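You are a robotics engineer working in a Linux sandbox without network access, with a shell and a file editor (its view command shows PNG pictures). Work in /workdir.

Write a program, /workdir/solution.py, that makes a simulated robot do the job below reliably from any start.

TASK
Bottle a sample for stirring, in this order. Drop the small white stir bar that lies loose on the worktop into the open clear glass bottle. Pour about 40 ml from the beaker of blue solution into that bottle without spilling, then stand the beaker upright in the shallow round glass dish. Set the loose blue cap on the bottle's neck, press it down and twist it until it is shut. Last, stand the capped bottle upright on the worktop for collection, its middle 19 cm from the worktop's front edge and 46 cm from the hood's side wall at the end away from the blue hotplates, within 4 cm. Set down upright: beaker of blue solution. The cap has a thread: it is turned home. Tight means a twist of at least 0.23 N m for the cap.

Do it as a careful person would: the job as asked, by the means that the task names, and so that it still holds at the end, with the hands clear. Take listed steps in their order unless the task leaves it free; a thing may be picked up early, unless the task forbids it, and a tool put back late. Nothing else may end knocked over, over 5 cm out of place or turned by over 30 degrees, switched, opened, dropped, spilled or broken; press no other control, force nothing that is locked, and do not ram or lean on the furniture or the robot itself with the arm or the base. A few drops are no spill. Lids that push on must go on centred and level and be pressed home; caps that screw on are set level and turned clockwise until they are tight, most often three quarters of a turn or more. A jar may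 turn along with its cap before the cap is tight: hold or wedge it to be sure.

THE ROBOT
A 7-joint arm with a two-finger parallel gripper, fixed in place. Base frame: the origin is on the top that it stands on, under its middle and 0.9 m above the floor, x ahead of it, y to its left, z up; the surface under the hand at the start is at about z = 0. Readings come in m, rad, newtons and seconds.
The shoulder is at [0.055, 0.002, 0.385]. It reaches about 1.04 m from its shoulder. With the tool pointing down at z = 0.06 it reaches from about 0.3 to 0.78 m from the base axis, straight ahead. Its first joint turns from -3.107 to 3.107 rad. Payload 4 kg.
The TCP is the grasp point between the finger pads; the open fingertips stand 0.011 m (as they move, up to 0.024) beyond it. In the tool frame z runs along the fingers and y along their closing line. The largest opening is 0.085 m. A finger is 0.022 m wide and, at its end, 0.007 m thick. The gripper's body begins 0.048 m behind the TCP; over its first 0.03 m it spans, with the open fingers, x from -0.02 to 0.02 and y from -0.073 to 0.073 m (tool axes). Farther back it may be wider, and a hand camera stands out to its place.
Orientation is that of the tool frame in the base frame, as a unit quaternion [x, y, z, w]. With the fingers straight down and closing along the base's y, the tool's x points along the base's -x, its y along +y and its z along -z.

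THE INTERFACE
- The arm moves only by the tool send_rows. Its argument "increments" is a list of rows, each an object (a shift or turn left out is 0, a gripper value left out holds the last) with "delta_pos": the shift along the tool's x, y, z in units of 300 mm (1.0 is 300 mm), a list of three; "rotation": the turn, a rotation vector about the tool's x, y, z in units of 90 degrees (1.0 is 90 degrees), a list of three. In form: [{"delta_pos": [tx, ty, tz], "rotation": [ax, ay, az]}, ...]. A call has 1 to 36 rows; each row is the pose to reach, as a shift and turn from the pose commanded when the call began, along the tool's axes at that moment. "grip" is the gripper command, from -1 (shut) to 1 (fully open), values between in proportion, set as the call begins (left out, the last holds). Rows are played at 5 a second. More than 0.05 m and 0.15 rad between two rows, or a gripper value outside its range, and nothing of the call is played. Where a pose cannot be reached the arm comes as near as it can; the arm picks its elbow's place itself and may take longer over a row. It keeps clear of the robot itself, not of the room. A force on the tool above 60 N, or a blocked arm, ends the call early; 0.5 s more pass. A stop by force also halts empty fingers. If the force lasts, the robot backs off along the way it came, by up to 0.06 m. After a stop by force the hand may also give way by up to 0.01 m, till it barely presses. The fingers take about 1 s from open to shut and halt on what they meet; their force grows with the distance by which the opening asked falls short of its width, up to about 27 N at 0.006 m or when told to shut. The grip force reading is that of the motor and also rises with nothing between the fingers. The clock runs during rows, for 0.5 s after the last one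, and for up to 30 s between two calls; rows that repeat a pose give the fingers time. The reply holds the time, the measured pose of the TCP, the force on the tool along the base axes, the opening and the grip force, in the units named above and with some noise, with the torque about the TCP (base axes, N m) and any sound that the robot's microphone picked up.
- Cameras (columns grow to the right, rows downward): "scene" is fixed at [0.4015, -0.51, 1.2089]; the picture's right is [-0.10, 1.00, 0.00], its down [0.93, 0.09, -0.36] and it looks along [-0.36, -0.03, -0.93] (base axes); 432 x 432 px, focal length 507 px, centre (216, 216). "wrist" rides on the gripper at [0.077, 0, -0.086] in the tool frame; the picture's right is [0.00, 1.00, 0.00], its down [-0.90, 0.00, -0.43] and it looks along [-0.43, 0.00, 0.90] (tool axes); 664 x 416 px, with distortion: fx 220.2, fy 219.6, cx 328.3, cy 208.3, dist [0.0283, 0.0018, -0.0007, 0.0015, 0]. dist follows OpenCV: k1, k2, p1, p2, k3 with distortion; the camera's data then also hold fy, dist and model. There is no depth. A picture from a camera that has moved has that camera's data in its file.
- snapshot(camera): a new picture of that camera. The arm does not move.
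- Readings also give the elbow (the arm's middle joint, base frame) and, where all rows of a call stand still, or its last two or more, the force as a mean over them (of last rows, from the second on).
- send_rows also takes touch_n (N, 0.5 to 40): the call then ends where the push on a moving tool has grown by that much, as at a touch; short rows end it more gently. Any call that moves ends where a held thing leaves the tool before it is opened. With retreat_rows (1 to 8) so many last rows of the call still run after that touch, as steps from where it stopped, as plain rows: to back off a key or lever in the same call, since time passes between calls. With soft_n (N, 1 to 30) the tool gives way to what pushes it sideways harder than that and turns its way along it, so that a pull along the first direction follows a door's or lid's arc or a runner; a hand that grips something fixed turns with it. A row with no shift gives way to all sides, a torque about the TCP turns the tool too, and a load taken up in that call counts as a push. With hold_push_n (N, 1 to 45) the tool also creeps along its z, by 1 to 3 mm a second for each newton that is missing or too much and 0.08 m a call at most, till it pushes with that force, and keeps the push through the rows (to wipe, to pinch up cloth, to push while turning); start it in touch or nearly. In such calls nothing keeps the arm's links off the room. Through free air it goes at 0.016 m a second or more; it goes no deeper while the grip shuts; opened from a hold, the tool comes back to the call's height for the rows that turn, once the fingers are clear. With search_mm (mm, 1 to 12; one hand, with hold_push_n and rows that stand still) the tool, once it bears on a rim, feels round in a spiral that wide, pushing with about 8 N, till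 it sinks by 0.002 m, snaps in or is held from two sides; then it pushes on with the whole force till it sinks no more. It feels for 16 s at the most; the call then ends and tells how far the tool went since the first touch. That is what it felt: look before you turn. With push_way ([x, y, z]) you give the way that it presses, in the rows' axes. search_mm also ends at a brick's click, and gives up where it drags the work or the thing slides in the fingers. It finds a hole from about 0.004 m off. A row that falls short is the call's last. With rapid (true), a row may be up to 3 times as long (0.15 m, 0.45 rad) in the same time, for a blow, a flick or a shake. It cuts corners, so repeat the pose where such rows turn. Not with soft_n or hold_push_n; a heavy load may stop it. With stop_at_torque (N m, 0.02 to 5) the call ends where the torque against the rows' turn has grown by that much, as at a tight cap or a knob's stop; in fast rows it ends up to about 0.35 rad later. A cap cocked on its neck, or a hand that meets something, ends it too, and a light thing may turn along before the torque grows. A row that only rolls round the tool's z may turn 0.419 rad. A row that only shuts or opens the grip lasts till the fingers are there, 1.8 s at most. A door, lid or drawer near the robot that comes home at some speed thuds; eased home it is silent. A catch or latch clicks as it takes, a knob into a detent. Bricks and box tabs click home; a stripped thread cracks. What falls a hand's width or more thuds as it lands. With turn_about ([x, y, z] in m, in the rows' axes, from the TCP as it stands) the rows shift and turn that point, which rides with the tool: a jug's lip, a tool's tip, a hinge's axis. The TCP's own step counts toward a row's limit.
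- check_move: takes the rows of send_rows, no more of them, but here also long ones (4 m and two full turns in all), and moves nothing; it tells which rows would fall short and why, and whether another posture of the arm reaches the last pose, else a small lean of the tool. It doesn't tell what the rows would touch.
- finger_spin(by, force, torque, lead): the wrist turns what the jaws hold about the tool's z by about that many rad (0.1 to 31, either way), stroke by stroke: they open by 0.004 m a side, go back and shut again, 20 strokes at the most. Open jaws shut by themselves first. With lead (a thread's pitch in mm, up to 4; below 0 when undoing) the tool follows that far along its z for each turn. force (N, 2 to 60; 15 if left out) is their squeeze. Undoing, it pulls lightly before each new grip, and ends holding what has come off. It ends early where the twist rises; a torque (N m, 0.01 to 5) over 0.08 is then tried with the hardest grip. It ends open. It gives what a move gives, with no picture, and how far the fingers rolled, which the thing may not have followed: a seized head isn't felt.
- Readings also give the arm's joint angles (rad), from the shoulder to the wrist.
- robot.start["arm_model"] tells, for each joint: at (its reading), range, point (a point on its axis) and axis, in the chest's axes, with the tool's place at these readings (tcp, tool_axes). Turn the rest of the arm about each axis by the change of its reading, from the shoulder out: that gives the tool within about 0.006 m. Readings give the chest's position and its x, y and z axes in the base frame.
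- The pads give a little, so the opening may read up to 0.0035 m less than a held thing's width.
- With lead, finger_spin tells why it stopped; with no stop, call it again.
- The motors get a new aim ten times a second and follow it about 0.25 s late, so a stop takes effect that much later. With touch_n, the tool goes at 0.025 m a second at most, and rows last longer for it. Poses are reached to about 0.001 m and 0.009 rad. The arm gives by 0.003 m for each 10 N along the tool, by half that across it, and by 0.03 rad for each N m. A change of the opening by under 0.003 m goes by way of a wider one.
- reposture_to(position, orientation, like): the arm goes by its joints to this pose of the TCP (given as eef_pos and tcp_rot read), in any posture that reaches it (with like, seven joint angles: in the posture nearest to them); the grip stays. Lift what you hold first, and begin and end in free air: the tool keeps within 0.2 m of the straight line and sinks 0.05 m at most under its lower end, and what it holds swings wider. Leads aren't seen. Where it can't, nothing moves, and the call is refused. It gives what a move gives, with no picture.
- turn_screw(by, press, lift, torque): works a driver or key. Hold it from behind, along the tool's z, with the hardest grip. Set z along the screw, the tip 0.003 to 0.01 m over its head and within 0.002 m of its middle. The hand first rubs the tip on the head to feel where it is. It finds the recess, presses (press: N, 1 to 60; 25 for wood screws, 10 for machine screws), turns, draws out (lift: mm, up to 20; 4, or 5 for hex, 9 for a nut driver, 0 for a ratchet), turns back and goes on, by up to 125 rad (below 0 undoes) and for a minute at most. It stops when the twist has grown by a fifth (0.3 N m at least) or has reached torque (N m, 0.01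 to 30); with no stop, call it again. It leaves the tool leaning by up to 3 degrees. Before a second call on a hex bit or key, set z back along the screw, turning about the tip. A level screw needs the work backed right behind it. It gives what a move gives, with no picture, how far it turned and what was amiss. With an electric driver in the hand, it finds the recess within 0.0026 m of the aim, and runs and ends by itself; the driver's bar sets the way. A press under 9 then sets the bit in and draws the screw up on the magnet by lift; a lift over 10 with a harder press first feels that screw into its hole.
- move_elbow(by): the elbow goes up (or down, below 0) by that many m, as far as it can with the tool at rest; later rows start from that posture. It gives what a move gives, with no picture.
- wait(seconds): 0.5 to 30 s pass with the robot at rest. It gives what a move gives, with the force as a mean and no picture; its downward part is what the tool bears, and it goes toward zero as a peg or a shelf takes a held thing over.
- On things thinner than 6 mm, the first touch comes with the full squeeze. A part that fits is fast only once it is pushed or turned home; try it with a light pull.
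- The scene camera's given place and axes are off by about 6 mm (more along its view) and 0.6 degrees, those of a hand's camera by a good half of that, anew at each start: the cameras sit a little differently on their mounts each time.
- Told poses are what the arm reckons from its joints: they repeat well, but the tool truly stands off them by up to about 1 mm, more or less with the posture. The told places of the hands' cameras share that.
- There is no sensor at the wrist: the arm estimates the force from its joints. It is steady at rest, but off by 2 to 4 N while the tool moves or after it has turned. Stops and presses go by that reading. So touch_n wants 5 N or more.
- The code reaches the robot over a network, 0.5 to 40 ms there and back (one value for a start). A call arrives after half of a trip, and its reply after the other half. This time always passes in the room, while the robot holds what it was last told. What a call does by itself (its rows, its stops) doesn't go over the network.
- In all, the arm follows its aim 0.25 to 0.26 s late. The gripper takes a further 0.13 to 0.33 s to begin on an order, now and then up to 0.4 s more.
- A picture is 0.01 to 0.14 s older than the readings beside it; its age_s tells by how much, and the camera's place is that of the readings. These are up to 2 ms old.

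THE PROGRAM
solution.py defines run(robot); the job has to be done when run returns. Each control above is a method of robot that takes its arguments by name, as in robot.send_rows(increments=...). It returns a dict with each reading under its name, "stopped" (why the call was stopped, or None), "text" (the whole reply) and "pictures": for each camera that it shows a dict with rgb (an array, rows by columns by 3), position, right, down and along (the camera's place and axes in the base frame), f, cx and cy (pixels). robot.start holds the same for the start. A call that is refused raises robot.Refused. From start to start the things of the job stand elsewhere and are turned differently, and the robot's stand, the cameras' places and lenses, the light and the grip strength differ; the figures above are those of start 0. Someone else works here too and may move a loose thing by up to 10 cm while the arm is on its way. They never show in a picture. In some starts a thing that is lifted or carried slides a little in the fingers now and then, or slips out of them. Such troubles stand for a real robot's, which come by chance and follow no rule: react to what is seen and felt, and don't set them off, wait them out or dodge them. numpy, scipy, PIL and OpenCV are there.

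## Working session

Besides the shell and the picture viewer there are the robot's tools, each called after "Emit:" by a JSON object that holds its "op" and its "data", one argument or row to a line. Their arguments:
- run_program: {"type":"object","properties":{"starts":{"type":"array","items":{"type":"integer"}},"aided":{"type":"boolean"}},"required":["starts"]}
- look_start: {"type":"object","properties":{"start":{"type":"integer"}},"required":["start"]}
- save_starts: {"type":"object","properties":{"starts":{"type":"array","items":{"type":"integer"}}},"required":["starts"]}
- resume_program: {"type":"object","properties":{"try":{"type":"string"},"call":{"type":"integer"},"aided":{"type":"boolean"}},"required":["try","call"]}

Start 0 reads:
clock: 0.0
eef_pos: [-0.1204, -0.3563, 0.4557]
tcp_rot: [0.0, 1.0, 0.0, 0.0]
contact_force: [0.0, 0.0, 0.0]
torque: [0.0, 0.0, 0.0]
finger_gap: 0.0851
finger_force: 0.0
joint angles: [-1.991, 0.206, 0.066, 1.466, -0.014, 1.471, -1.084]
elbow: [0.0198, -0.0771, 0.797]
chest position: [0.0, -0.0001, 0.3848]
chest axes: [[1.0, 0.0004, 0.0], [-0.0004, 1.0, 0.0], [0.0, 0.0, 1.0]]
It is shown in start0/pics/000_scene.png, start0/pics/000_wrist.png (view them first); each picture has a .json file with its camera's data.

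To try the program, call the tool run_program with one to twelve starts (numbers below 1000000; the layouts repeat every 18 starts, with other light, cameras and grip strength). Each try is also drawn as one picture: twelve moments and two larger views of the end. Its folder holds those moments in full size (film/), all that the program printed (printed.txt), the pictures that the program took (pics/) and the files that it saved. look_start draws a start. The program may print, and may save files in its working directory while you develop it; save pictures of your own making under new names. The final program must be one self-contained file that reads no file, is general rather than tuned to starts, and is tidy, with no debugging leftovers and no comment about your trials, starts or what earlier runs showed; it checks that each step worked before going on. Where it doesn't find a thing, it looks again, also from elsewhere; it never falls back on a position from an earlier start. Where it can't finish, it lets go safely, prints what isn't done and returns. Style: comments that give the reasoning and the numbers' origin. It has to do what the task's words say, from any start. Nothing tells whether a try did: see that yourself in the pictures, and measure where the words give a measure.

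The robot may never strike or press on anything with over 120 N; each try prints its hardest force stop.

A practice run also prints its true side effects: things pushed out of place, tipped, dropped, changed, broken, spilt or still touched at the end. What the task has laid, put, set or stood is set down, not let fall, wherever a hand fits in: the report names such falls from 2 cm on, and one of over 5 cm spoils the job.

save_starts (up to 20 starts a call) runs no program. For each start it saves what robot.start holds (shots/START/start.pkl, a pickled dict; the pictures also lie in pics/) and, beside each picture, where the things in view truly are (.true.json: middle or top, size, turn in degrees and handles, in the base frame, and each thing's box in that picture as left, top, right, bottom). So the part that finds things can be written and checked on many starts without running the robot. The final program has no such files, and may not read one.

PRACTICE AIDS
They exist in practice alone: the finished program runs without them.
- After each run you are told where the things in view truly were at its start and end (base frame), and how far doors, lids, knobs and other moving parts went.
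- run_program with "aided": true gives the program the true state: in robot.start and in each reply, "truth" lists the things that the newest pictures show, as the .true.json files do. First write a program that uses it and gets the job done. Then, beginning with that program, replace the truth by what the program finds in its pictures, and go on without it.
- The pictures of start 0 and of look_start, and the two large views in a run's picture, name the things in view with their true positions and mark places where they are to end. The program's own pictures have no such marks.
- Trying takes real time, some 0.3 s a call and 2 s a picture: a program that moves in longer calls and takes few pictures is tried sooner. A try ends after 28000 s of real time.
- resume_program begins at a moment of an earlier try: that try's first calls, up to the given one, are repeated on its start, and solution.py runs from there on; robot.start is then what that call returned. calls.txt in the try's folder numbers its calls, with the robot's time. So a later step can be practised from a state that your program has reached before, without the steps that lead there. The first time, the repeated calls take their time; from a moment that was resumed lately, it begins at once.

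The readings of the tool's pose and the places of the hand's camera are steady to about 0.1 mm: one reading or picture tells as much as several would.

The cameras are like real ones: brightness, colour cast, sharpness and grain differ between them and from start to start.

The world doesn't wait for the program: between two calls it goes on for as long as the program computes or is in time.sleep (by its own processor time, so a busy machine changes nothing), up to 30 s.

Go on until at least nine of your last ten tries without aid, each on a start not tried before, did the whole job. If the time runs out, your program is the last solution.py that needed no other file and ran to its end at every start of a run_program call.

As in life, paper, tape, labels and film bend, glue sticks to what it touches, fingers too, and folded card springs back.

```bash
cd /workdir; ls -laR . | head -50; cat start0/pics/*.json; nproc; free -g; python3 -V; pip list 2>/dev/null | head -80
```

```text
.:
total 16
drwxr-xr-x  4 agent agent 4096 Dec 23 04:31 .
drwxr-xr-x 22 root  root  4096 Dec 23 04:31 ..
drwxr-xr-x  2 agent agent 4096 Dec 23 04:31 pics
drwxr-xr-x  3 agent agent 4096 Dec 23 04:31 start0

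./pics:
total 8
drwxr-xr-x 2 agent agent 4096 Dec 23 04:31 .
drwxr-xr-x 4 agent agent 4096 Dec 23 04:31 ..

./start0:
total 12
drwxr-xr-x 3 agent agent 4096 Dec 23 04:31 .
drwxr-xr-x 4 agent agent 4096 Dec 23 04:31 ..
drwxr-xr-x 2 agent agent 4096 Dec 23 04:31 pics

./start0/pics:
total 672
drwxr-xr-x 2 agent agent   4096 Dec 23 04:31 .
drwxr-xr-x 3 agent agent   4096 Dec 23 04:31 ..
-rw-r--r-- 1 agent agent    196 Jan  1  1970 000_scene.json
-rw-r--r-- 1 agent agent 260994 Jan  1  1970 000_scene.png
-rw-r--r-- 1 agent agent    277 Jan  1  1970 000_wrist.json
-rw-r--r-- 1 agent agent 406649 Jan  1  1970 000_wrist.png
{"position": [0.4015, -0.51, 1.2089], "right": [-0.097, 0.9953, 0.0], "down": [0.9298, 0.0906, -0.3568], "along": [-0.3551, -0.0346, -0.9342], "f": 506.6, "cx": 216.0, "cy": 216.0, "age_s": 0.107}{"position": [-0.1979, -0.3563, 0.5419], "right": [0.0007, 1.0, -0.0011], "down": [0.9023, -0.0001, 0.4311], "along": [0.4311, -0.0013, -0.9023], "f": 220.2, "cx": 328.3, "cy": 208.3, "fy": 219.6, "dist": [0.0283, 0.0018, -0.0007, 0.0015, 0], "model": "radial", "age_s": 0.115}2
               total        used        free      shared  buff/cache   available
Mem:               3           0           3           0           0           3
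Swap:              0           0           0
Python 3.13.15
```

View /workdir/start0/pics/000_scene.png

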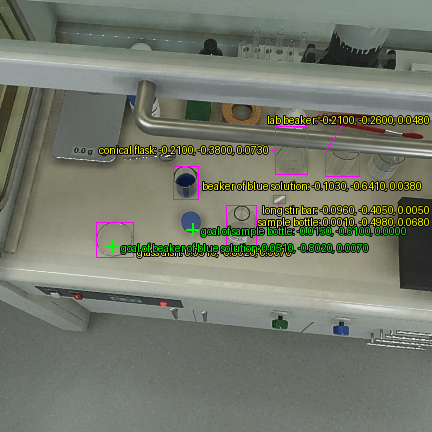

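View /workdir/start0/pics/000_wrist.png

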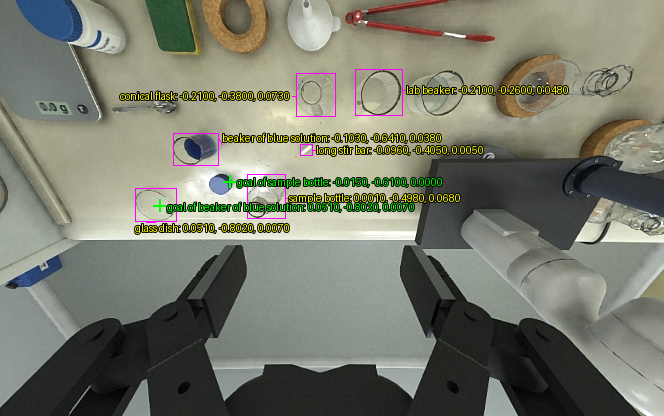

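Emit:
{"op": "save_starts", "data": {
  "starts": [0,1,2,3,4,5,6,7,8,9,10,11,12,13,14,15,16,17]
}}

```text
shots/0: start.pkl, pics/000_scene.true.json, pics/000_wrist.true.json
shots/1: start.pkl, pics/000_scene.true.json, pics/000_wrist.true.json
start 2: the simulator could not run this start; take another
shots/3: start.pkl, pics/000_scene.true.json, pics/000_wrist.true.json
shots/4: start.pkl, pics/000_scene.true.json, pics/000_wrist.true.json
shots/5: start.pkl, pics/000_scene.true.json, pics/000_wrist.true.json
shots/6: start.pkl, pics/000_scene.true.json, pics/000_wrist.true.json
shots/7: start.pkl, pics/000_scene.true.json, pics/000_wrist.true.json
shots/8: start.pkl, pics/000_scene.true.json, pics/000_wrist.true.json
shots/9: start.pkl, pics/000_scene.true.json, pics/000_wrist.true.json
shots/10: start.pkl, pics/000_scene.true.json, pics/000_wrist.true.json
shots/11: start.pkl, pics/000_scene.true.json, pics/000_wrist.true.json
shots/12: start.pkl, pics/000_scene.true.json, pics/000_wrist.true.json
shots/13: start.pkl, pics/000_scene.true.json, pics/000_wrist.true.json
shots/14: start.pkl, pics/000_scene.true.json, pics/000_wrist.true.json
shots/15: start.pkl, pics/000_scene.true.json, pics/000_wrist.true.json
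shots/16: start.pkl, pics/000_scene.true.json, pics/000_wrist.true.json
shots/17: start.pkl, pics/000_scene.true.json, pics/000_wrist.true.json
```

```bash
cd /workdir; python3 -c "
import numpy, scipy, PIL, cv2
print(numpy.__version__, scipy.__version__, PIL.__version__, cv2.__version__)"; python3 -m pip list 2>/dev/null; which gcc g++ cc
```

```text
2.3.5 1.16.1 12.3.0 4.12.0which: no gcc in (/usr/local/sbin:/usr/local/bin:/usr/sbin:/usr/bin:/sbin:/bin)
which: no g++ in (/usr/local/sbin:/usr/local/bin:/usr/sbin:/usr/bin:/sbin:/bin)
which: no cc in (/usr/local/sbin:/usr/local/bin:/usr/sbin:/usr/bin:/sbin:/bin)
```

```bash
cd /workdir; ls -R shots/0; cat shots/0/pics/000_scene.true.json; echo; cat shots/0/pics/000_wrist.true.json; python3 -c "
import pickle
d=pickle.load(open('shots/0/start.pkl','rb'))
for k,v in d.items():
    if k=='pictures':
        for c,p in v.items():
            print(c,{a:(b if a!='rgb' else b.shape) for a,b in p.items()})
    else: print(k,v)
"
```

```text
shots/0:
pics
start.pkl

shots/0/pics:
000_scene.json
000_scene.png
000_scene.true.json
000_wrist.json
000_wrist.png
000_wrist.true.json
{"time_s": 0.0, "things": [{"name": "long stir bar", "centre": [-0.096, -0.405, 0.005], "size": [0.033, 0.01, 0.01], "yaw": -52.0, "tilt": 0, "foot_top_z": [0.0, 0.01], "box": [273, 195, 285, 203]}, {"name": "sample bottle", "centre": [0.001, -0.498, 0.068], "size": [0.07, 0.07, 0.136], "yaw": 71.0, "tilt": 0, "foot_top_z": [0.0, 0.136], "box": [226, 205, 256, 245]}, {"name": "beaker of blue solution", "centre": [-0.103, -0.641, 0.038], "size": [0.059, 0.057, 0.076], "yaw": -70.0, "tilt": 0, "foot_top_z": [0.0, 0.076], "box": [173, 166, 198, 199]}, {"name": "glass dish", "centre": [0.051, -0.802, 0.007], "size": [0.088, 0.088, 0.014], "yaw": -54.0, "tilt":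 0, "foot_top_z": [0.0, 0.014], "box": [96, 222, 133, 257]}, {"name": "hood worktop front", "top": [-0.015, -0.41, 0.0], "size": [1.12, 0.23], "yaw": 90.0}, {"name": "conical flask", "centre": [-0.21, -0.38, 0.073], "size": [0.084, 0.084, 0.145], "yaw": 90.0, "tilt": 0, "foot_top_z": [0.0, 0.145], "box": [275, 126, 307, 174]}, {"name": "lab beaker", "centre": [-0.21, -0.26, 0.048], "size": [0.075, 0.071, 0.095], "yaw": 130.0, "tilt": 0, "foot_top_z": [0.0, 0.095], "box": [325, 151, 359, 176]}]}
{"time_s": 0.0, "things": [{"name": "long stir bar", "centre": [-0.096, -0.405, 0.005], "size": [0.033, 0.01, 0.01], "yaw": -52.0, "tilt": 0, "foot_top_z": [0.0, 0.01], "box": [300, 144, 312, 155]}, {"name": "sample bottle", "centre": [0.001, -0.498, 0.068], "size": [0.07, 0.07, 0.136], "yaw": 71.0, "tilt": 0, "foot_top_z": [0.0, 0.136], "box": [247, 174, 285, 218]}, {"name": "beaker of blue solution", "centre": [-0.103, -0.641, 0.038], "size": [0.059, 0.057, 0.076], "yaw": -70.0, "tilt": 0, "foot_top_z": [0.0, 0.076], "box": [173, 133, 218, 165]}, {"name": "glass dish", "centre": [0.051, -0.802, 0.007], "size": [0.088, 0.088, 0.014], "yaw": -54.0, "tilt": 0, "foot_top_z": [0.0, 0.014], "box": [135, 188, 176, 221]}, {"name": "hood worktop front", "top": [-0.015, -0.41, 0.0], "size": [1.12, 0.23], "yaw": 90.0}, {"name": "conical flask", "centre": [-0.21, -0.38, 0.073], "size": [0.084, 0.084, 0.145], "yaw": 90.0, "tilt": 0, "foot_top_z": [0.0, 0.145], "box": [296, 73, 335, 116]}, {"name": "lab beaker", "centre": [-0.21, -0.26, 0.048], "size": [0.075, 0.071, 0.095], "yaw": 130.0, "tilt": 0, "foot_top_z": [0.0, 0.095], "box": [355, 69, 402, 115]}]}stopped None
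text clock: 0.0
eef_pos: [-0.1204, -0.3563, 0.4557]
tcp_rot: [0.0, 1.0, 0.0, 0.0]
contact_force: [0.0, 0.0, 0.0]
torque: [0.0, 0.0, 0.0]
finger_gap: 0.0851
finger_force: 0.0
joint angles: [-1.991, 0.206, 0.066, 1.466, -0.014, 1.471, -1.084]
elbow: [0.0198, -0.0771, 0.797]
chest position: [0.0, -0.0001, 0.3848]
chest axes: [[1.0, 0.0004, 0.0], [-0.0004, 1.0, 0.0], [0.0, 0.0, 1.0]]
clock 0.0
eef_pos [-0.1204, -0.3563, 0.4557]
tcp_rot [0.0, 1.0, 0.0, 0.0]
contact_force [0.0, 0.0, 0.0]
torque [0.0, 0.0, 0.0]
finger_gap 0.0851
finger_force 0.0
joint angles [-1.991, 0.206, 0.066, 1.466, -0.014, 1.471, -1.084]
elbow [0.0198, -0.0771, 0.797]
chest position [0.0, -0.0001, 0.3848]
chest axes [[1.0, 0.0004, 0.0], [-0.0004, 1.0, 0.0], [0.0, 0.0, 1.0]]
scene {'position': array([ 0.4015, -0.51  ,  1.2089]), 'right': array([-0.097 ,  0.9953,  0.    ]), 'down': array([ 0.9298,  0.0906, -0.3568]), 'along': array([-0.3551, -0.0346, -0.9342]), 'f': 506.6, 'cx': 216.0, 'cy': 216.0, 'age_s': 0.107, 'rgb': (432, 432, 3)}
wrist {'position': array([-0.1979, -0.3563,  0.5419]), 'right': array([ 7.0e-04,  1.0e+00, -1.1e-03]), 'down': array([ 9.023e-01, -1.000e-04,  4.311e-01]), 'along': array([ 0.4311, -0.0013, -0.9023]), 'f': 220.2, 'cx': 328.3, 'cy': 208.3, 'fy': 219.6, 'dist': array([ 0.0283,  0.0018, -0.0007,  0.0015,  0.    ]), 'model': 'radial', 'age_s': 0.115, 'rgb': (416, 664, 3)}
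arm_model {'at': [-1.99177, 0.20577, 0.0658, 1.46573, -0.01326, 1.47096, -1.08385], 'range': [[-3.05433, 3.05433], [-2.19911, 2.19911], [-3.05433, 3.05433], [0.03491, 2.53073], [-3.05433, 3.05433], [-2.04204, 2.04204], [-3.05433, 3.05433]], 'point': [[0.06, 0.0, -0.1283], [0.0551, 0.0022, 0.0], [0.0317, -0.0344, 0.206], [0.0198, -0.0766, 0.4118], [-0.0715, -0.2629, 0.3909], [-0.1207, -0.3562, 0.3803], [-0.1205, -0.3562, 0.2128]], 'axis': [[0.0, 0.0, 1.0], [0.9127, -0.4086, 0.0], [0.0835, 0.1865, -0.9789], [0.8845, -0.4664, -0.0134], [0.4653, 0.8795, 0.1001], [0.8839, -0.4676, -0.0002], [0.0, -0.0004, 1.0]], 'slides': [False, False, False, False, False, False, False], 'tcp': [-0.1205, -0.3561, 0.0708], 'tool_axes': [[-1.0, -0.0004, 0.0], [-0.0004, 1.0, 0.0004], [0.0, 0.0004, -1.0]]}
```

```bash
cd /workdir; cat > summ.py <<'E'
import pickle,json,glob,os,numpy as np
for s in sorted(int(x) for x in os.listdir('shots')):
    if not os.path.exists(f'shots/{s}/start.pkl'): continue
    d=pickle.load(open(f'shots/{s}/start.pkl','rb'))
    T={}
    for c in ('scene','wrist'):
        for t in json.load(open(f'shots/{s}/pics/000_{c}.true.json'))['things']:
            T.setdefault(t['name'],t).setdefault('seen',[]).append(c[0])
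    print('==',s,d['eef_pos'],d['tcp_rot'],d['joint angles'],d['pictures']['scene']['position'],d['pictures']['scene']['along'],d['pictures']['scene']['f'],d['pictures']['wrist']['f'], d['arm_model']['point'][0])
    for n,t in sorted(T.items()):
        print('   ',n,t.get('centre',t.get('top')),t['size'],t['yaw'],''.join(t['seen']))
E
python3 summ.py
```

```text
== 0 [-0.1204, -0.3563, 0.4557] [0.0, 1.0, 0.0, 0.0] [-1.991, 0.206, 0.066, 1.466, -0.014, 1.471, -1.084] [ 0.4015 -0.51    1.2089] [-0.3551 -0.0346 -0.9342] 506.6 220.2 [0.06, 0.0, -0.1283]
    beaker of blue solution [-0.103, -0.641, 0.038] [0.059, 0.057, 0.076] -70.0 sw
    conical flask [-0.21, -0.38, 0.073] [0.084, 0.084, 0.145] 90.0 sw
    glass dish [0.051, -0.802, 0.007] [0.088, 0.088, 0.014] -54.0 sw
    hood worktop front [-0.015, -0.41, 0.0] [1.12, 0.23] 90.0 sw
    lab beaker [-0.21, -0.26, 0.048] [0.075, 0.071, 0.095] 130.0 sw
    long stir bar [-0.096, -0.405, 0.005] [0.033, 0.01, 0.01] -52.0 sw
    sample bottle [0.001, -0.498, 0.068] [0.07, 0.07, 0.136] 71.0 sw
== 1 [0.322, 0.3287, 0.4562] [0.0, 1.0, 0.0, 0.0] [0.939, 0.255, 0.059, 1.4, -0.014, 1.487, 2.26] [-0.725   0.0257  0.8204] [ 0.7332  0.3281 -0.5957] 359.7 220.2 [0.06, 0.0, -0.1283]
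    beaker of blue solution [0.111, 0.511, 0.038] [0.059, 0.057, 0.076] -162.0 sw
    conical flask [0.21, 0.38, 0.073] [0.084, 0.084, 0.145] -90.0 sw
    glass dish [0.031, 0.893, 0.007] [0.088, 0.088, 0.014] -13.0 sw
    hood worktop front [0.015, 0.41, 0.0] [1.12, 0.23] -90.0 sw
    lab beaker [0.21, 0.26, 0.048] [0.075, 0.071, 0.095] -50.0 sw
    long stir bar [-0.082, 0.492, 0.005] [0.033, 0.01, 0.01] -10.0 sw
    measuring cylinder [0.47, 0.27, 0.125] [0.066, 0.057, 0.25] -90.0 sw
    sample bottle [-0.009, 0.526, 0.068] [0.07, 0.07, 0.136] -105.0 sw
    small funnel [0.33, 0.38, 0.048] [0.1, 0.085, 0.095] -90.0 sw
    test tube [0.458, 0.408, 0.079] [0.15, 0.017, 0.017] 107.0 ssssssswwwwwww
== 3 [-0.0035, 0.3761, 0.4189] [0.0, 1.0, 0.0, 0.0] [1.695, 0.18, -0.049, 1.618, 0.009, 1.344, 1.398] [-1.0145 -0.1396  1.0316] [ 0.7189  0.3521 -0.5994] 486.3 220.2 [0.06, 0.0, -0.1283]
    beaker of blue solution [-0.077, 0.494, 0.038] [0.059, 0.057, 0.076] 111.0 sw
    conical flask [0.21, 0.38, 0.073] [0.084, 0.084, 0.145] -90.0 sw
    glass dish [0.007, 0.87, 0.007] [0.088, 0.088, 0.014] 126.0 sw
    hood worktop front [0.015, 0.41, 0.0] [1.12, 0.23] -90.0 sw
    lab beaker [0.21, 0.26, 0.048] [0.075, 0.071, 0.095] -50.0 sw
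    long stir bar [0.136, 0.348, 0.005] [0.033, 0.01, 0.01] -163.0 sw
    sample bottle [0.021, 0.503, 0.068] [0.07, 0.07, 0.136] -109.0 sw
== 4 [-0.0764, 0.3685, 0.4216] [0.0, 1.0, 0.0, 0.0] [1.442, 0.26, -0.627, 1.562, 0.154, 1.37, 1.059] [-0.3849  0.4835  1.2197] [ 0.3628  0.0805 -0.9284] 535.5 220.2 [0.06, 0.0, -0.1283]
    beaker of blue solution [0.055, 0.814, 0.038] [0.059, 0.057, 0.076] -81.0 sw
    glass dish [-0.061, 0.796, 0.007] [0.088, 0.088, 0.014] 148.0 sw
    hood worktop front [0.015, 0.41, 0.0] [1.12, 0.23] -90.0 sw
    long stir bar [-0.01, 0.355, 0.005] [0.033, 0.01, 0.01] -154.0 sw
    sample bottle [0.022, 0.483, 0.068] [0.07, 0.07, 0.136] 29.0 sw
== 5 [0.2522, -0.3847, 0.4343] [-0.001, 1.0, -0.001, 0.0] [-0.307, 0.482, 1.29, 1.457, -0.461, 1.543, -1.564] [ 0.6701 -1.0629  0.8334] [-0.5885  0.4802 -0.6505] 517.2 220.2 [0.06, 0.0, -0.1283]
    beaker of blue solution [-0.097, -0.801, 0.038] [0.059, 0.057, 0.076] 88.0 sw
    glass dish [0.03, -0.797, 0.007] [0.088, 0.088, 0.014] 43.0 sw
    hood worktop front [-0.015, -0.41, 0.0] [1.12, 0.23] 90.0 sw
    long stir bar [0.039, -0.286, 0.005] [0.033, 0.01, 0.01] -37.0 sw
    sample bottle [0.009, -0.49, 0.068] [0.07, 0.07, 0.136] 158.0 sw
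== 6 [0.1695, 0.3358, 0.4613] [0.0, 1.0, 0.0, 0.0] [1.251, 0.096, 0.0, 1.578, 0.0, 1.468, 1.89] [-0.3231  0.3574  1.2399] [ 0.2606  0.1762 -0.9492] 593.5 220.2 [0.06, 0.0, -0.1283]
    beaker of blue solution [0.058, 0.72, 0.038] [0.059, 0.057, 0.076] -73.0 sw
    conical flask [0.21, 0.38, 0.073] [0.084, 0.084, 0.145] -90.0 sw
    glass dish [-0.041, 0.772, 0.007] [0.088, 0.088, 0.014] 178.0 sw
    hood worktop front [0.015, 0.41, 0.0] [1.12, 0.23] -90.0 sw
    lab beaker [0.21, 0.26, 0.048] [0.075, 0.071, 0.095] -50.0 sw
    long stir bar [-0.037, 0.408, 0.005] [0.033, 0.01, 0.01] 81.0 sw
    sample bottle [0.031, 0.496, 0.068] [0.07, 0.07, 0.136] 170.0 sw
== 7 [0.0206, 0.3758, 0.4664] [-0.001, 1.0, 0.001, 0.001] [1.333, 0.178, -0.417, 1.485, 0.073, 1.494, 1.393] [-0.3719  0.384   1.223 ] [ 0.3307  0.1933 -0.9237] 565.4 220.2 [0.06, 0.0, -0.1283]
    beaker of blue solution [0.002, 0.781, 0.038] [0.059, 0.057, 0.076] 143.0 sw
    glass dish [-0.047, 0.899, 0.007] [0.088, 0.088, 0.014] -145.0 sw
    hood worktop front [0.015, 0.46, 0.0] [1.12, 0.23] -90.0 sw
    long stir bar [-0.101, 0.559, 0.005] [0.033, 0.01, 0.01] -75.0 sw
    sample bottle [0.032, 0.562, 0.068] [0.07, 0.07, 0.136] -82.0 sw
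== 8 [-0.0524, 0.3726, 0.4217] [0.0, 1.0, 0.001, -0.001] [1.557, 0.218, -0.38, 1.58, 0.082, 1.36, 1.196] [-0.3071  0.3949  1.2489] [ 0.2448  0.1516 -0.9577] 593.5 220.2 [0.06, 0.0, -0.1283]
    beaker of blue solution [-0.046, 0.715, 0.038] [0.059, 0.057, 0.076] 78.0 sw
    glass dish [0.057, 0.827, 0.007] [0.088, 0.088, 0.014] 14.0 sw
    hood worktop front [0.015, 0.41, 0.0] [1.12, 0.23] -90.0 sw
    long stir bar [0.0, 0.289, 0.005] [0.033, 0.01, 0.01] -51.0 sw
    sample bottle [0.031, 0.51, 0.068] [0.07, 0.07, 0.136] -71.0 sw
== 9 [0.2428, 0.3898, 0.3816] [0.0, 1.0, 0.0, 0.0] [1.066, 0.319, -0.086, 1.555, 0.028, 1.269, 1.984] [-0.3095  1.2046  0.8501] [ 0.3086 -0.6045 -0.7345] 405.8 220.2 [0.06, 0.0, -0.1283]
    beaker of blue solution [0.101, 0.506, 0.038] [0.059, 0.057, 0.076] -7.0 sw
    bottle cap [0.45, 0.615, 0.127] [0.034, 0.034, 0.016] -104.0 sw
    conical flask [0.21, 0.38, 0.073] [0.084, 0.084, 0.145] -90.0 sw
    glass dish [0.038, 0.781, 0.007] [0.088, 0.088, 0.014] 53.0 sw
    hood worktop front [0.015, 0.41, 0.0] [1.12, 0.23] -90.0 sw
    lab beaker [0.21, 0.26, 0.048] [0.075, 0.071, 0.095] -50.0 sw
    long stir bar [-0.042, 0.43, 0.005] [0.033, 0.01, 0.01] 139.0 sw
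    measuring cylinder [0.47, 0.27, 0.125] [0.066, 0.057, 0.25] -90.0 sw
    sample bottle [0.004, 0.521, 0.068] [0.07, 0.07, 0.136] -77.0 sw
    small funnel [0.33, 0.38, 0.048] [0.1, 0.085, 0.095] -90.0 sw
    test tube [0.458, 0.408, 0.079] [0.15, 0.017, 0.017] 107.0 sssssswwwwww
== 10 [0.0357, 0.458, 0.423] [0.0, 1.0, 0.001, 0.001] [1.665, 0.356, 0.065, 1.363, -0.021, 1.421, 1.539] [-0.345   0.4144  1.234 ] [ 0.273   0.1361 -0.9523] 589.6 220.2 [0.06, 0.0, -0.1283]
    beaker of blue solution [0.129, 0.615, 0.038] [0.059, 0.057, 0.076] -22.0 sw
    cap [0.01, 0.62, 0.013] [0.047, 0.047, 0.026] -90.0 sw
    conical flask [0.21, 0.38, 0.073] [0.084, 0.084, 0.145] -90.0 sw
    glass dish [0.078, 0.809, 0.007] [0.088, 0.088, 0.014] -161.0 sw
    hood worktop front [0.015, 0.41, 0.0] [1.12, 0.23] -90.0 sw
    long stir bar [-0.025, 0.327, 0.005] [0.033, 0.01, 0.01] 109.0 sw
    sample bottle [-0.013, 0.495, 0.068] [0.07, 0.07, 0.136] -111.0 sw
== 11 [0.2975, -0.3504, 0.4228] [-0.001, 1.0, 0.0, 0.0] [-0.136, 0.497, 1.346, 1.508, -0.485, 1.518, -1.662] [ 0.3484 -0.3904  1.2856] [-0.2874 -0.2083 -0.9349] 593.5 220.2 [0.06, 0.0, -0.1283]
    beaker of blue solution [0.079, -0.707, 0.038] [0.059, 0.057, 0.076] -174.0 sw
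    glass dish [-0.036, -0.869, 0.007] [0.088, 0.088, 0.014] 95.0 sw
    hood worktop front [-0.015, -0.41, 0.0] [1.12, 0.23] 90.0 sw
    long stir bar [0.08, -0.426, 0.005] [0.033, 0.01, 0.01] 13.0 sw
    sample bottle [-0.007, -0.512, 0.068] [0.07, 0.07, 0.136] -163.0 sw
== 12 [-0.1183, -0.3571, 0.4562] [0.0, 1.0, 0.0, 0.0] [-1.988, 0.206, 0.063, 1.464, -0.012, 1.473, -1.091] [ 0.2882 -0.438   1.2497] [-0.211 -0.053 -0.976] 475.5 220.2 [0.06, 0.0, -0.1283]
    beaker of blue solution [0.076, -0.695, 0.038] [0.059, 0.057, 0.076] -34.0 sw
    conical flask [-0.21, -0.38, 0.073] [0.084, 0.084, 0.145] 90.0 sw
    glass dish [0.073, -0.817, 0.009] [0.088, 0.088, 0.014] 50.0 sw
    hood worktop front [-0.015, -0.41, 0.0] [1.12, 0.23] 90.0 sw
    lab beaker [-0.21, -0.26, 0.048] [0.075, 0.071, 0.095] 130.0 sw
    long stir bar [0.091, -0.365, 0.005] [0.033, 0.01, 0.01] 3.0 sw
    sample bottle [0.013, -0.538, 0.068] [0.07, 0.07, 0.136] 111.0 sw
== 13 [0.1563, 0.4336, 0.3766] [0.0, 1.0, 0.0, 0.0] [1.309, 0.353, -0.059, 1.522, 0.021, 1.269, 1.772] [-0.3286  0.9711  1.0021] [ 0.3358 -0.3776 -0.8629] 434.3 220.2 [0.06, 0.0, -0.1283]
    beaker of blue solution [0.045, 0.415, 0.038] [0.059, 0.057, 0.076] 41.0 sw
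    beaker of water [0.21, 0.15, 0.048] [0.075, 0.071, 0.095] -90.0 sw
    bottle cap [0.45, 0.615, 0.127] [0.034, 0.034, 0.016] -104.0 sw
    cap [0.01, 0.62, 0.013] [0.047, 0.047, 0.026] -90.0 sw
    conical flask [0.21, 0.38, 0.073] [0.084, 0.084, 0.145] -90.0 sw
    cork ring [0.335, 0.52, 0.015] [0.11, 0.11, 0.03] -90.0 sw
    glass dish [0.017, 0.859, 0.007] [0.088, 0.088, 0.014] 74.0 sw
    hood worktop front [0.015, 0.41, 0.0] [1.12, 0.23] -90.0 sw
    lab beaker [0.21, 0.26, 0.048] [0.075, 0.071, 0.095] -50.0 sw
    long stir bar [0.111, 0.312, 0.005] [0.033, 0.01, 0.01] 54.0 sw
    sample bottle [0.021, 0.515, 0.068] [0.07, 0.07, 0.136] -106.0 sw
    small funnel [0.33, 0.38, 0.048] [0.1, 0.085, 0.095] -90.0 sw
    test tube [0.458, 0.408, 0.079] [0.15, 0.017, 0.017] 107.0 sssswwww
== 14 [-0.1527, 0.3437, 0.4365] [0.001, 1.0, 0.0, 0.0] [1.3, 0.529, -1.356, 1.477, 0.517, 1.545, 0.503] [-0.391   0.3814  1.2224] [ 0.3508  0.2805 -0.8934] 593.5 220.2 [0.06, 0.0, -0.1283]
    beaker of blue solution [-0.042, 0.732, 0.038] [0.059, 0.057, 0.076] 70.0 sw
    glass dish [0.034, 0.901, 0.007] [0.088, 0.088, 0.014] -47.0 sw
    hood worktop front [0.015, 0.41, 0.0] [1.12, 0.23] -90.0 sw
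    long stir bar [0.13, 0.56, 0.005] [0.033, 0.01, 0.01] -8.0 sw
    sample bottle [0.024, 0.49, 0.068] [0.07, 0.07, 0.136] 95.0 sw
== 15 [0.2931, -0.3553, 0.4543] [0.0, 1.0, -0.001, 0.001] [-0.171, 0.466, 1.326, 1.419, -0.454, 1.595, -1.686] [ 0.2953 -0.3984  1.2951] [-0.1991 -0.1407 -0.9698] 593.5 220.2 [0.06, 0.0, -0.1283]
    beaker of blue solution [0.086, -0.653, 0.039] [0.059, 0.057, 0.076] 54.0 sw
    glass dish [0.061, -0.772, 0.007] [0.088, 0.088, 0.014] -37.0 sw
    sample bottle [0.011, -0.524, 0.068] [0.07, 0.07, 0.136] -166.0 sw
== 16 [0.1847, 0.4208, 0.3784] [0.0, 1.0, 0.0, 0.0] [1.199, 0.342, -0.112, 1.534, 0.04, 1.267, 1.824] [-0.6905  0.4831  0.9498] [ 0.707   0.0919 -0.7012] 431.0 220.2 [0.06, 0.0, -0.1283]
    beaker of blue solution [0.134, 0.595, 0.038] [0.059, 0.057, 0.076] -40.0 sw
    beaker of water [0.21, 0.2, 0.048] [0.075, 0.071, 0.095] -90.0 sw
    conical flask [0.21, 0.43, 0.073] [0.084, 0.084, 0.145] -90.0 sw
    cork ring [0.335, 0.57, 0.015] [0.11, 0.11, 0.03] -90.0 sw
    glass dish [-0.002, 0.838, 0.007] [0.088, 0.088, 0.014] 29.0 sw
    hood worktop front [0.015, 0.46, 0.0] [1.12, 0.23] -90.0 sw
    lab beaker [0.21, 0.31, 0.048] [0.075, 0.071, 0.095] -50.0 sw
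    long stir bar [0.041, 0.433, 0.005] [0.033, 0.01, 0.01] -88.0 sw
    measuring cylinder [0.47, 0.32, 0.125] [0.066, 0.057, 0.25] -90.0 sw
    sample bottle [0.017, 0.561, 0.068] [0.07, 0.07, 0.136] -170.0 sw
    small funnel [0.33, 0.43, 0.048] [0.1, 0.085, 0.095] -90.0 sw
    test tube [0.458, 0.458, 0.079] [0.15, 0.017, 0.017] 107.0 ssssswwwww
== 17 [0.1062, 0.3611, 0.4654] [-0.001, 1.0, 0.0, 0.0] [1.415, 0.122, -0.028, 1.538, 0.003, 1.482, 1.698] [-0.9012  1.2214  0.9307] [ 0.6513 -0.5038 -0.5674] 593.5 220.2 [0.06, 0.0, -0.1283]
    beaker of blue solution [0.116, 0.58, 0.038] [0.059, 0.057, 0.076] -82.0 sw
    conical flask [0.21, 0.38, 0.073] [0.084, 0.084, 0.145] -90.0 sw
    glass dish [0.003, 0.735, 0.007] [0.088, 0.088, 0.014] 39.0 sw
    hood worktop front [0.015, 0.41, 0.0] [1.12, 0.23] -90.0 sw
    lab beaker [0.21, 0.26, 0.048] [0.075, 0.071, 0.095] -50.0 sw
    long stir bar [0.036, 0.258, 0.005] [0.033, 0.01, 0.01] 157.0 sw
    sample bottle [0.018, 0.548, 0.068] [0.07, 0.07, 0.136] -179.0 sw
```

```bash
cd /workdir; mkdir -p view; python3 -c "
import cv2,numpy as np,os
S=[s for s in range(18) if s!=2]
ims=[cv2.imread(f'shots/{s}/pics/000_scene.png') for s in S]
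for i,s in zip(ims,S): cv2.putText(i,str(s),(5,425),0,0.8,(0,0,255),2)
ims.append(ims[0]*0)
cv2.imwrite('view/a.png',np.vstack([np.hstack(ims[r*3:r*3+3]) for r in range(3)]))
cv2.imwrite('view/b.png',np.vstack([np.hstack(ims[9+r*3:9+r*3+3]) for r in range(3)]))
"
```

```text
(no output)
```

View /workdir/view/a.png

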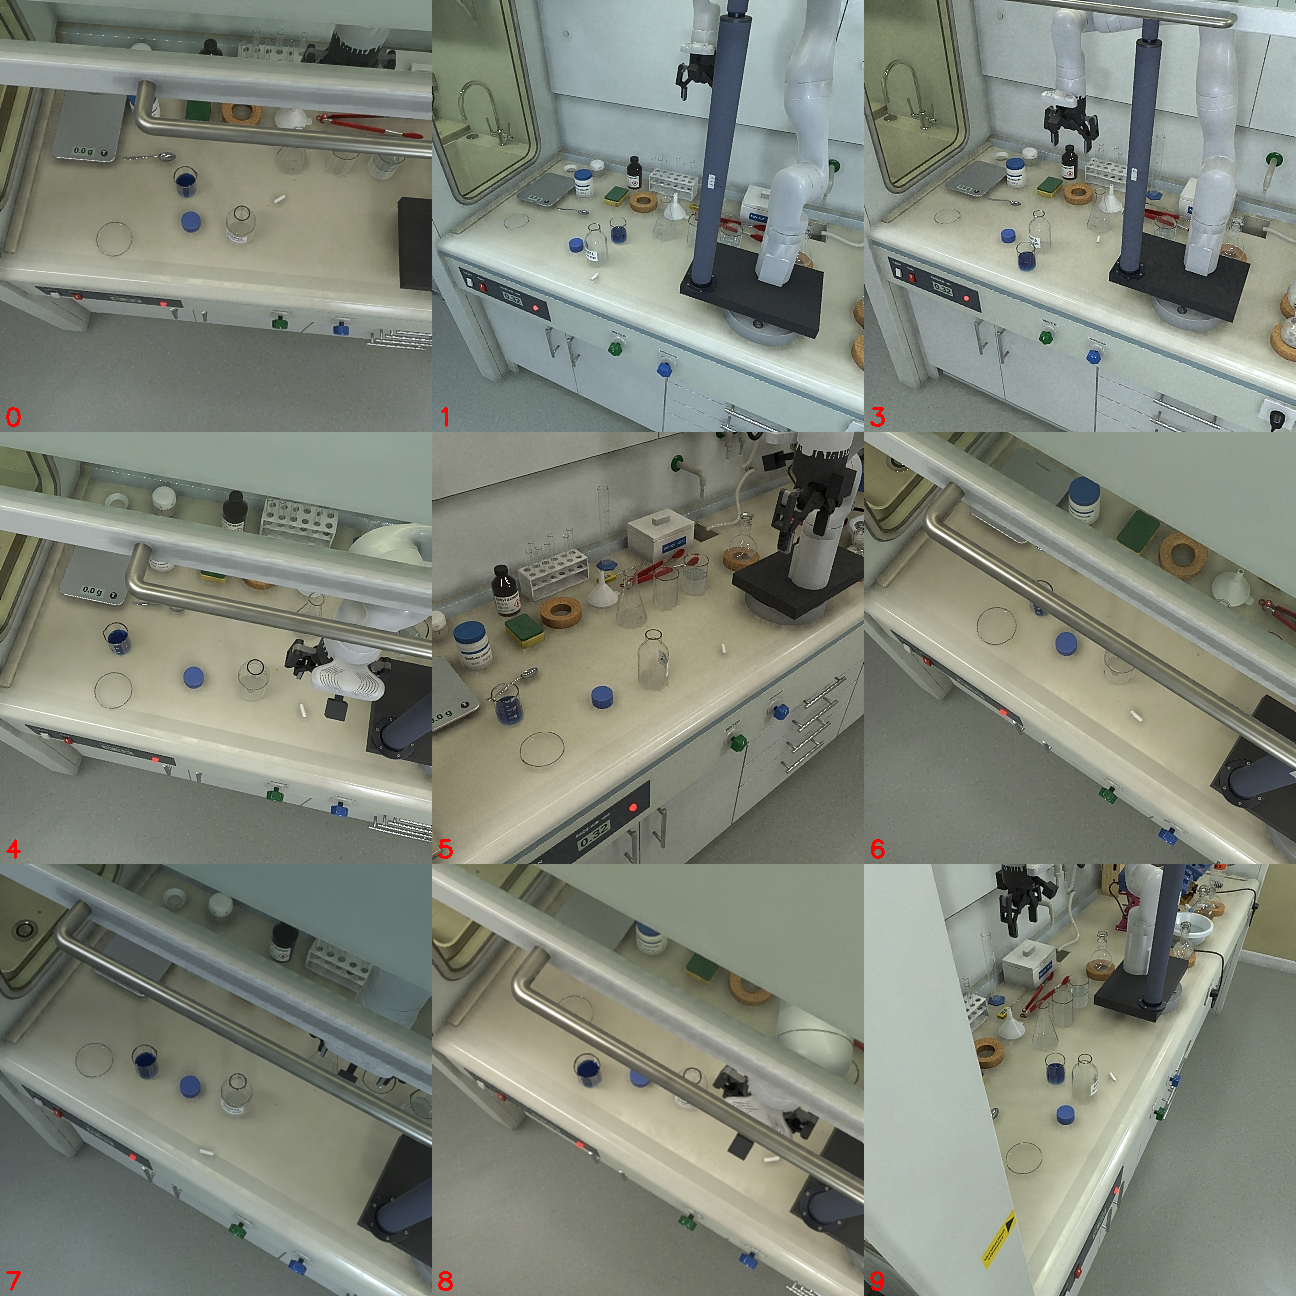

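View /workdir/view/b.png

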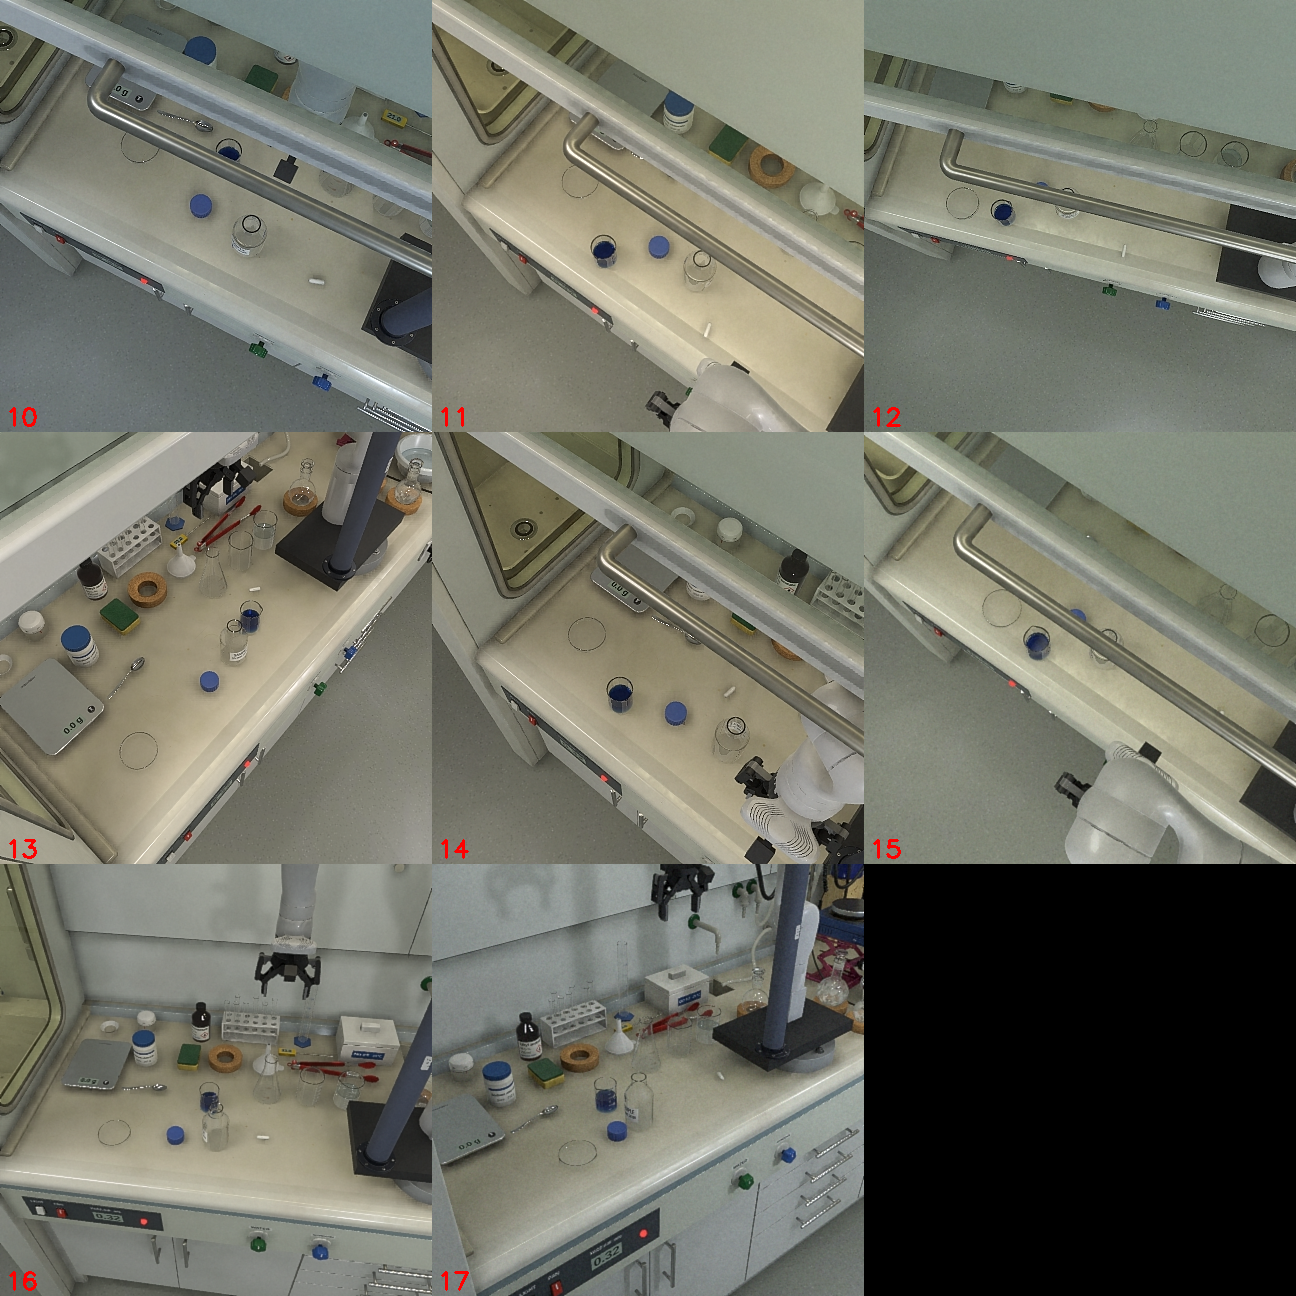

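```bash
cd /workdir; python3 -c "
import cv2,numpy as np,os
S=[0,1,4,5,7,9,12,14]
ims=[cv2.imread(f'shots/{s}/pics/000_wrist.png') for s in S]
for i,s in zip(ims,S): cv2.putText(i,str(s),(5,405),0,0.8,(0,0,255),2)
cv2.imwrite('view/c.png',np.vstack([np.hstack(ims[r*2:r*2+2]) for r in range(4)]))
"
```

```text
(no output)
```

View /workdir/view/c.png

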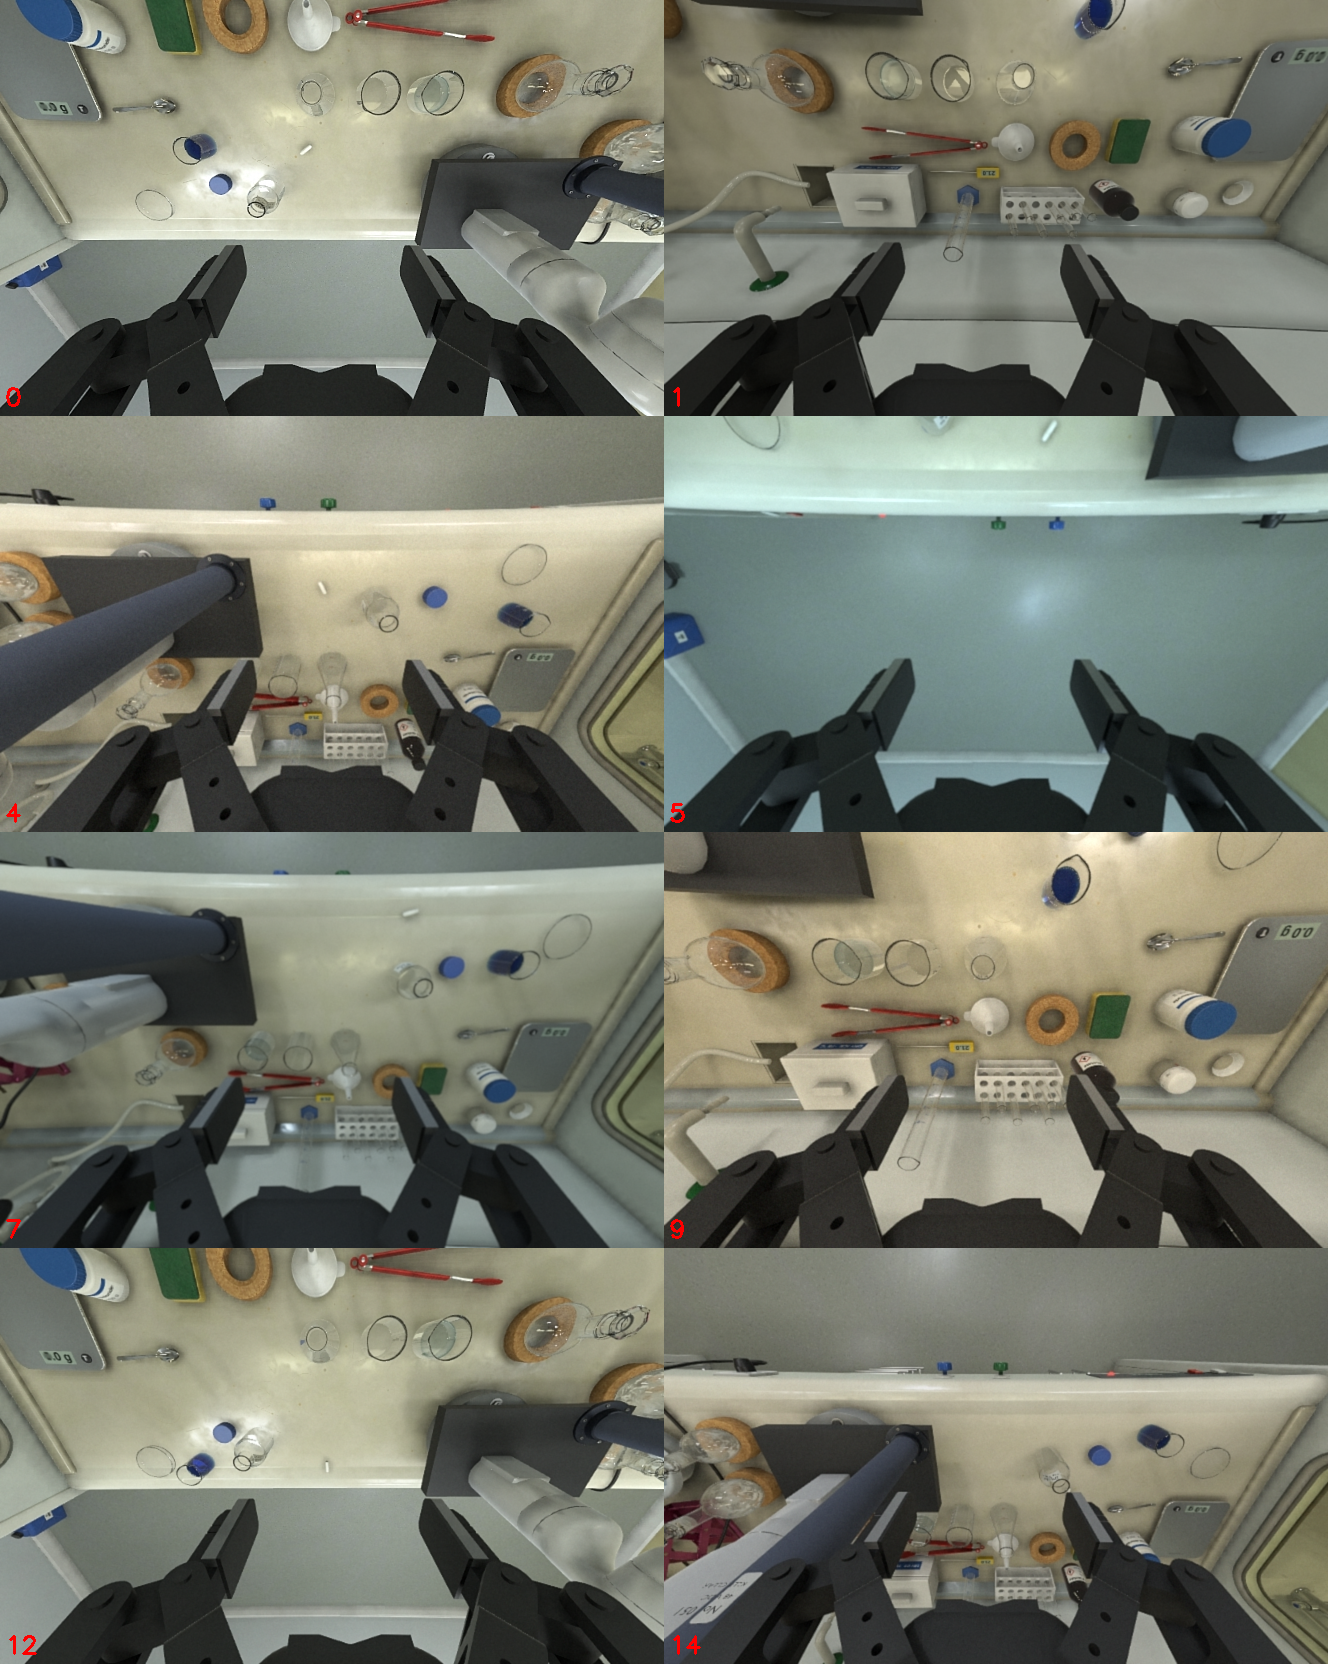

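```bash
cd /workdir; mkdir -p dev; cat > dev/base.py <<'E'
import numpy as np, cv2, time, os, sys, pickle
from scipy.spatial.transform import Rotation as Rot

def tool_R(az, tilt=0.0):
    """Tool axes: the camera side faces azimuth az; the fingers lean towards az by tilt."""
    c, s = np.cos(az), np.sin(az)
    h = np.array([c, s, 0.]); up = np.array([0, 0, 1.])
    z = np.sin(tilt)*h - np.cos(tilt)*up
    x = np.cos(tilt)*h + np.sin(tilt)*up
    return np.column_stack([x, np.cross(z, x), z])

class Arm:
    def __init__(s, robot):
        s.r = robot; s.take(robot.start); s.cp, s.cR = s.p.copy(), s.R.copy()
    def take(s, o):
        s.o = o; s.p = np.array(o['eef_pos'], float); s.R = Rot.from_quat(o['tcp_rot']).as_matrix(); return o
    def rows(s, poses):
        return [dict(delta_pos=list(map(float, s.cR.T@(p-s.cp)/0.3)), rotation=list(map(float, Rot.from_matrix(s.cR.T@R).as_rotvec()/(np.pi/2)))) for p, R in poses]
    def play(s, poses, **kw):
        for i in range(0, len(poses), 36):
            part = poses[i:i+36]
            o = s.take(s.r.send_rows(increments=s.rows(part), **kw))
            if o['stopped']:
                s.cp, s.cR = s.p.copy(), s.R.copy(); return o
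            s.cp, s.cR = part[-1]
        return o
    def line(s, p, R, dp=0.03, dr=0.12, p0=None, R0=None):
        p0 = s.cp if p0 is None else p0; R0 = s.cR if R0 is None else R0
        p = np.array(p, float); rv = Rot.from_matrix(R0.T@R).as_rotvec()
        n = int(max(1, np.ceil(np.linalg.norm(p-p0)/dp), np.ceil(np.linalg.norm(rv)/dr)))
        return [(p0+(p-p0)*k/n, R0@Rot.from_rotvec(rv*k/n).as_matrix()) for k in range(1, n+1)]
    def go(s, p, R=None, dp=0.03, dr=0.12, **kw):
        return s.play(s.line(p, s.cR if R is None else R, dp, dr), **kw)
    def grip(s, g):
        return s.play([(s.cp, s.cR)], grip=g)
def find(o, name):
    for t in o.get('truth', []):
        if t['name'] == name: return t
E
cat > dev/e1.py <<'E'
def run(robot):
    print(os.getcwd(), os.path.exists('/workdir/dev'), [m for m in dir(robot) if not m.startswith('_')])
    a = Arm(robot)
    print(robot.start.keys()); print(robot.start['truth'])
    az = -np.pi/2
    o = a.go([0, -0.5, 0.35], tool_R(np.pi))
    print(o.keys(), o['pictures'].keys(), o['text']); print(o['truth'])
    o = a.go([0, -0.5, 0.35], tool_R(az))
    print(o['text'])
    o = robot.snapshot(camera='wrist'); print(o.keys(), o['text'])
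    o = a.go([0, -0.48, 0.20], tool_R(az)); print(o['text'])
    o = robot.snapshot(camera='wrist')
    o = a.go([-0.103, -0.60, 0.12], tool_R(az, 0.7)); print(o['text'])
    o = robot.snapshot(camera='wrist')
    o = a.go([-0.05, -0.70, 0.2], tool_R(az, 0.7)); print(o['text'])
    o = robot.snapshot(camera='wrist')
    print(robot.check_move(increments=[dict(delta_pos=[0,0,1.0])]))
E
cat dev/base.py dev/e1.py > solution.py
```

```text
(no output)
```

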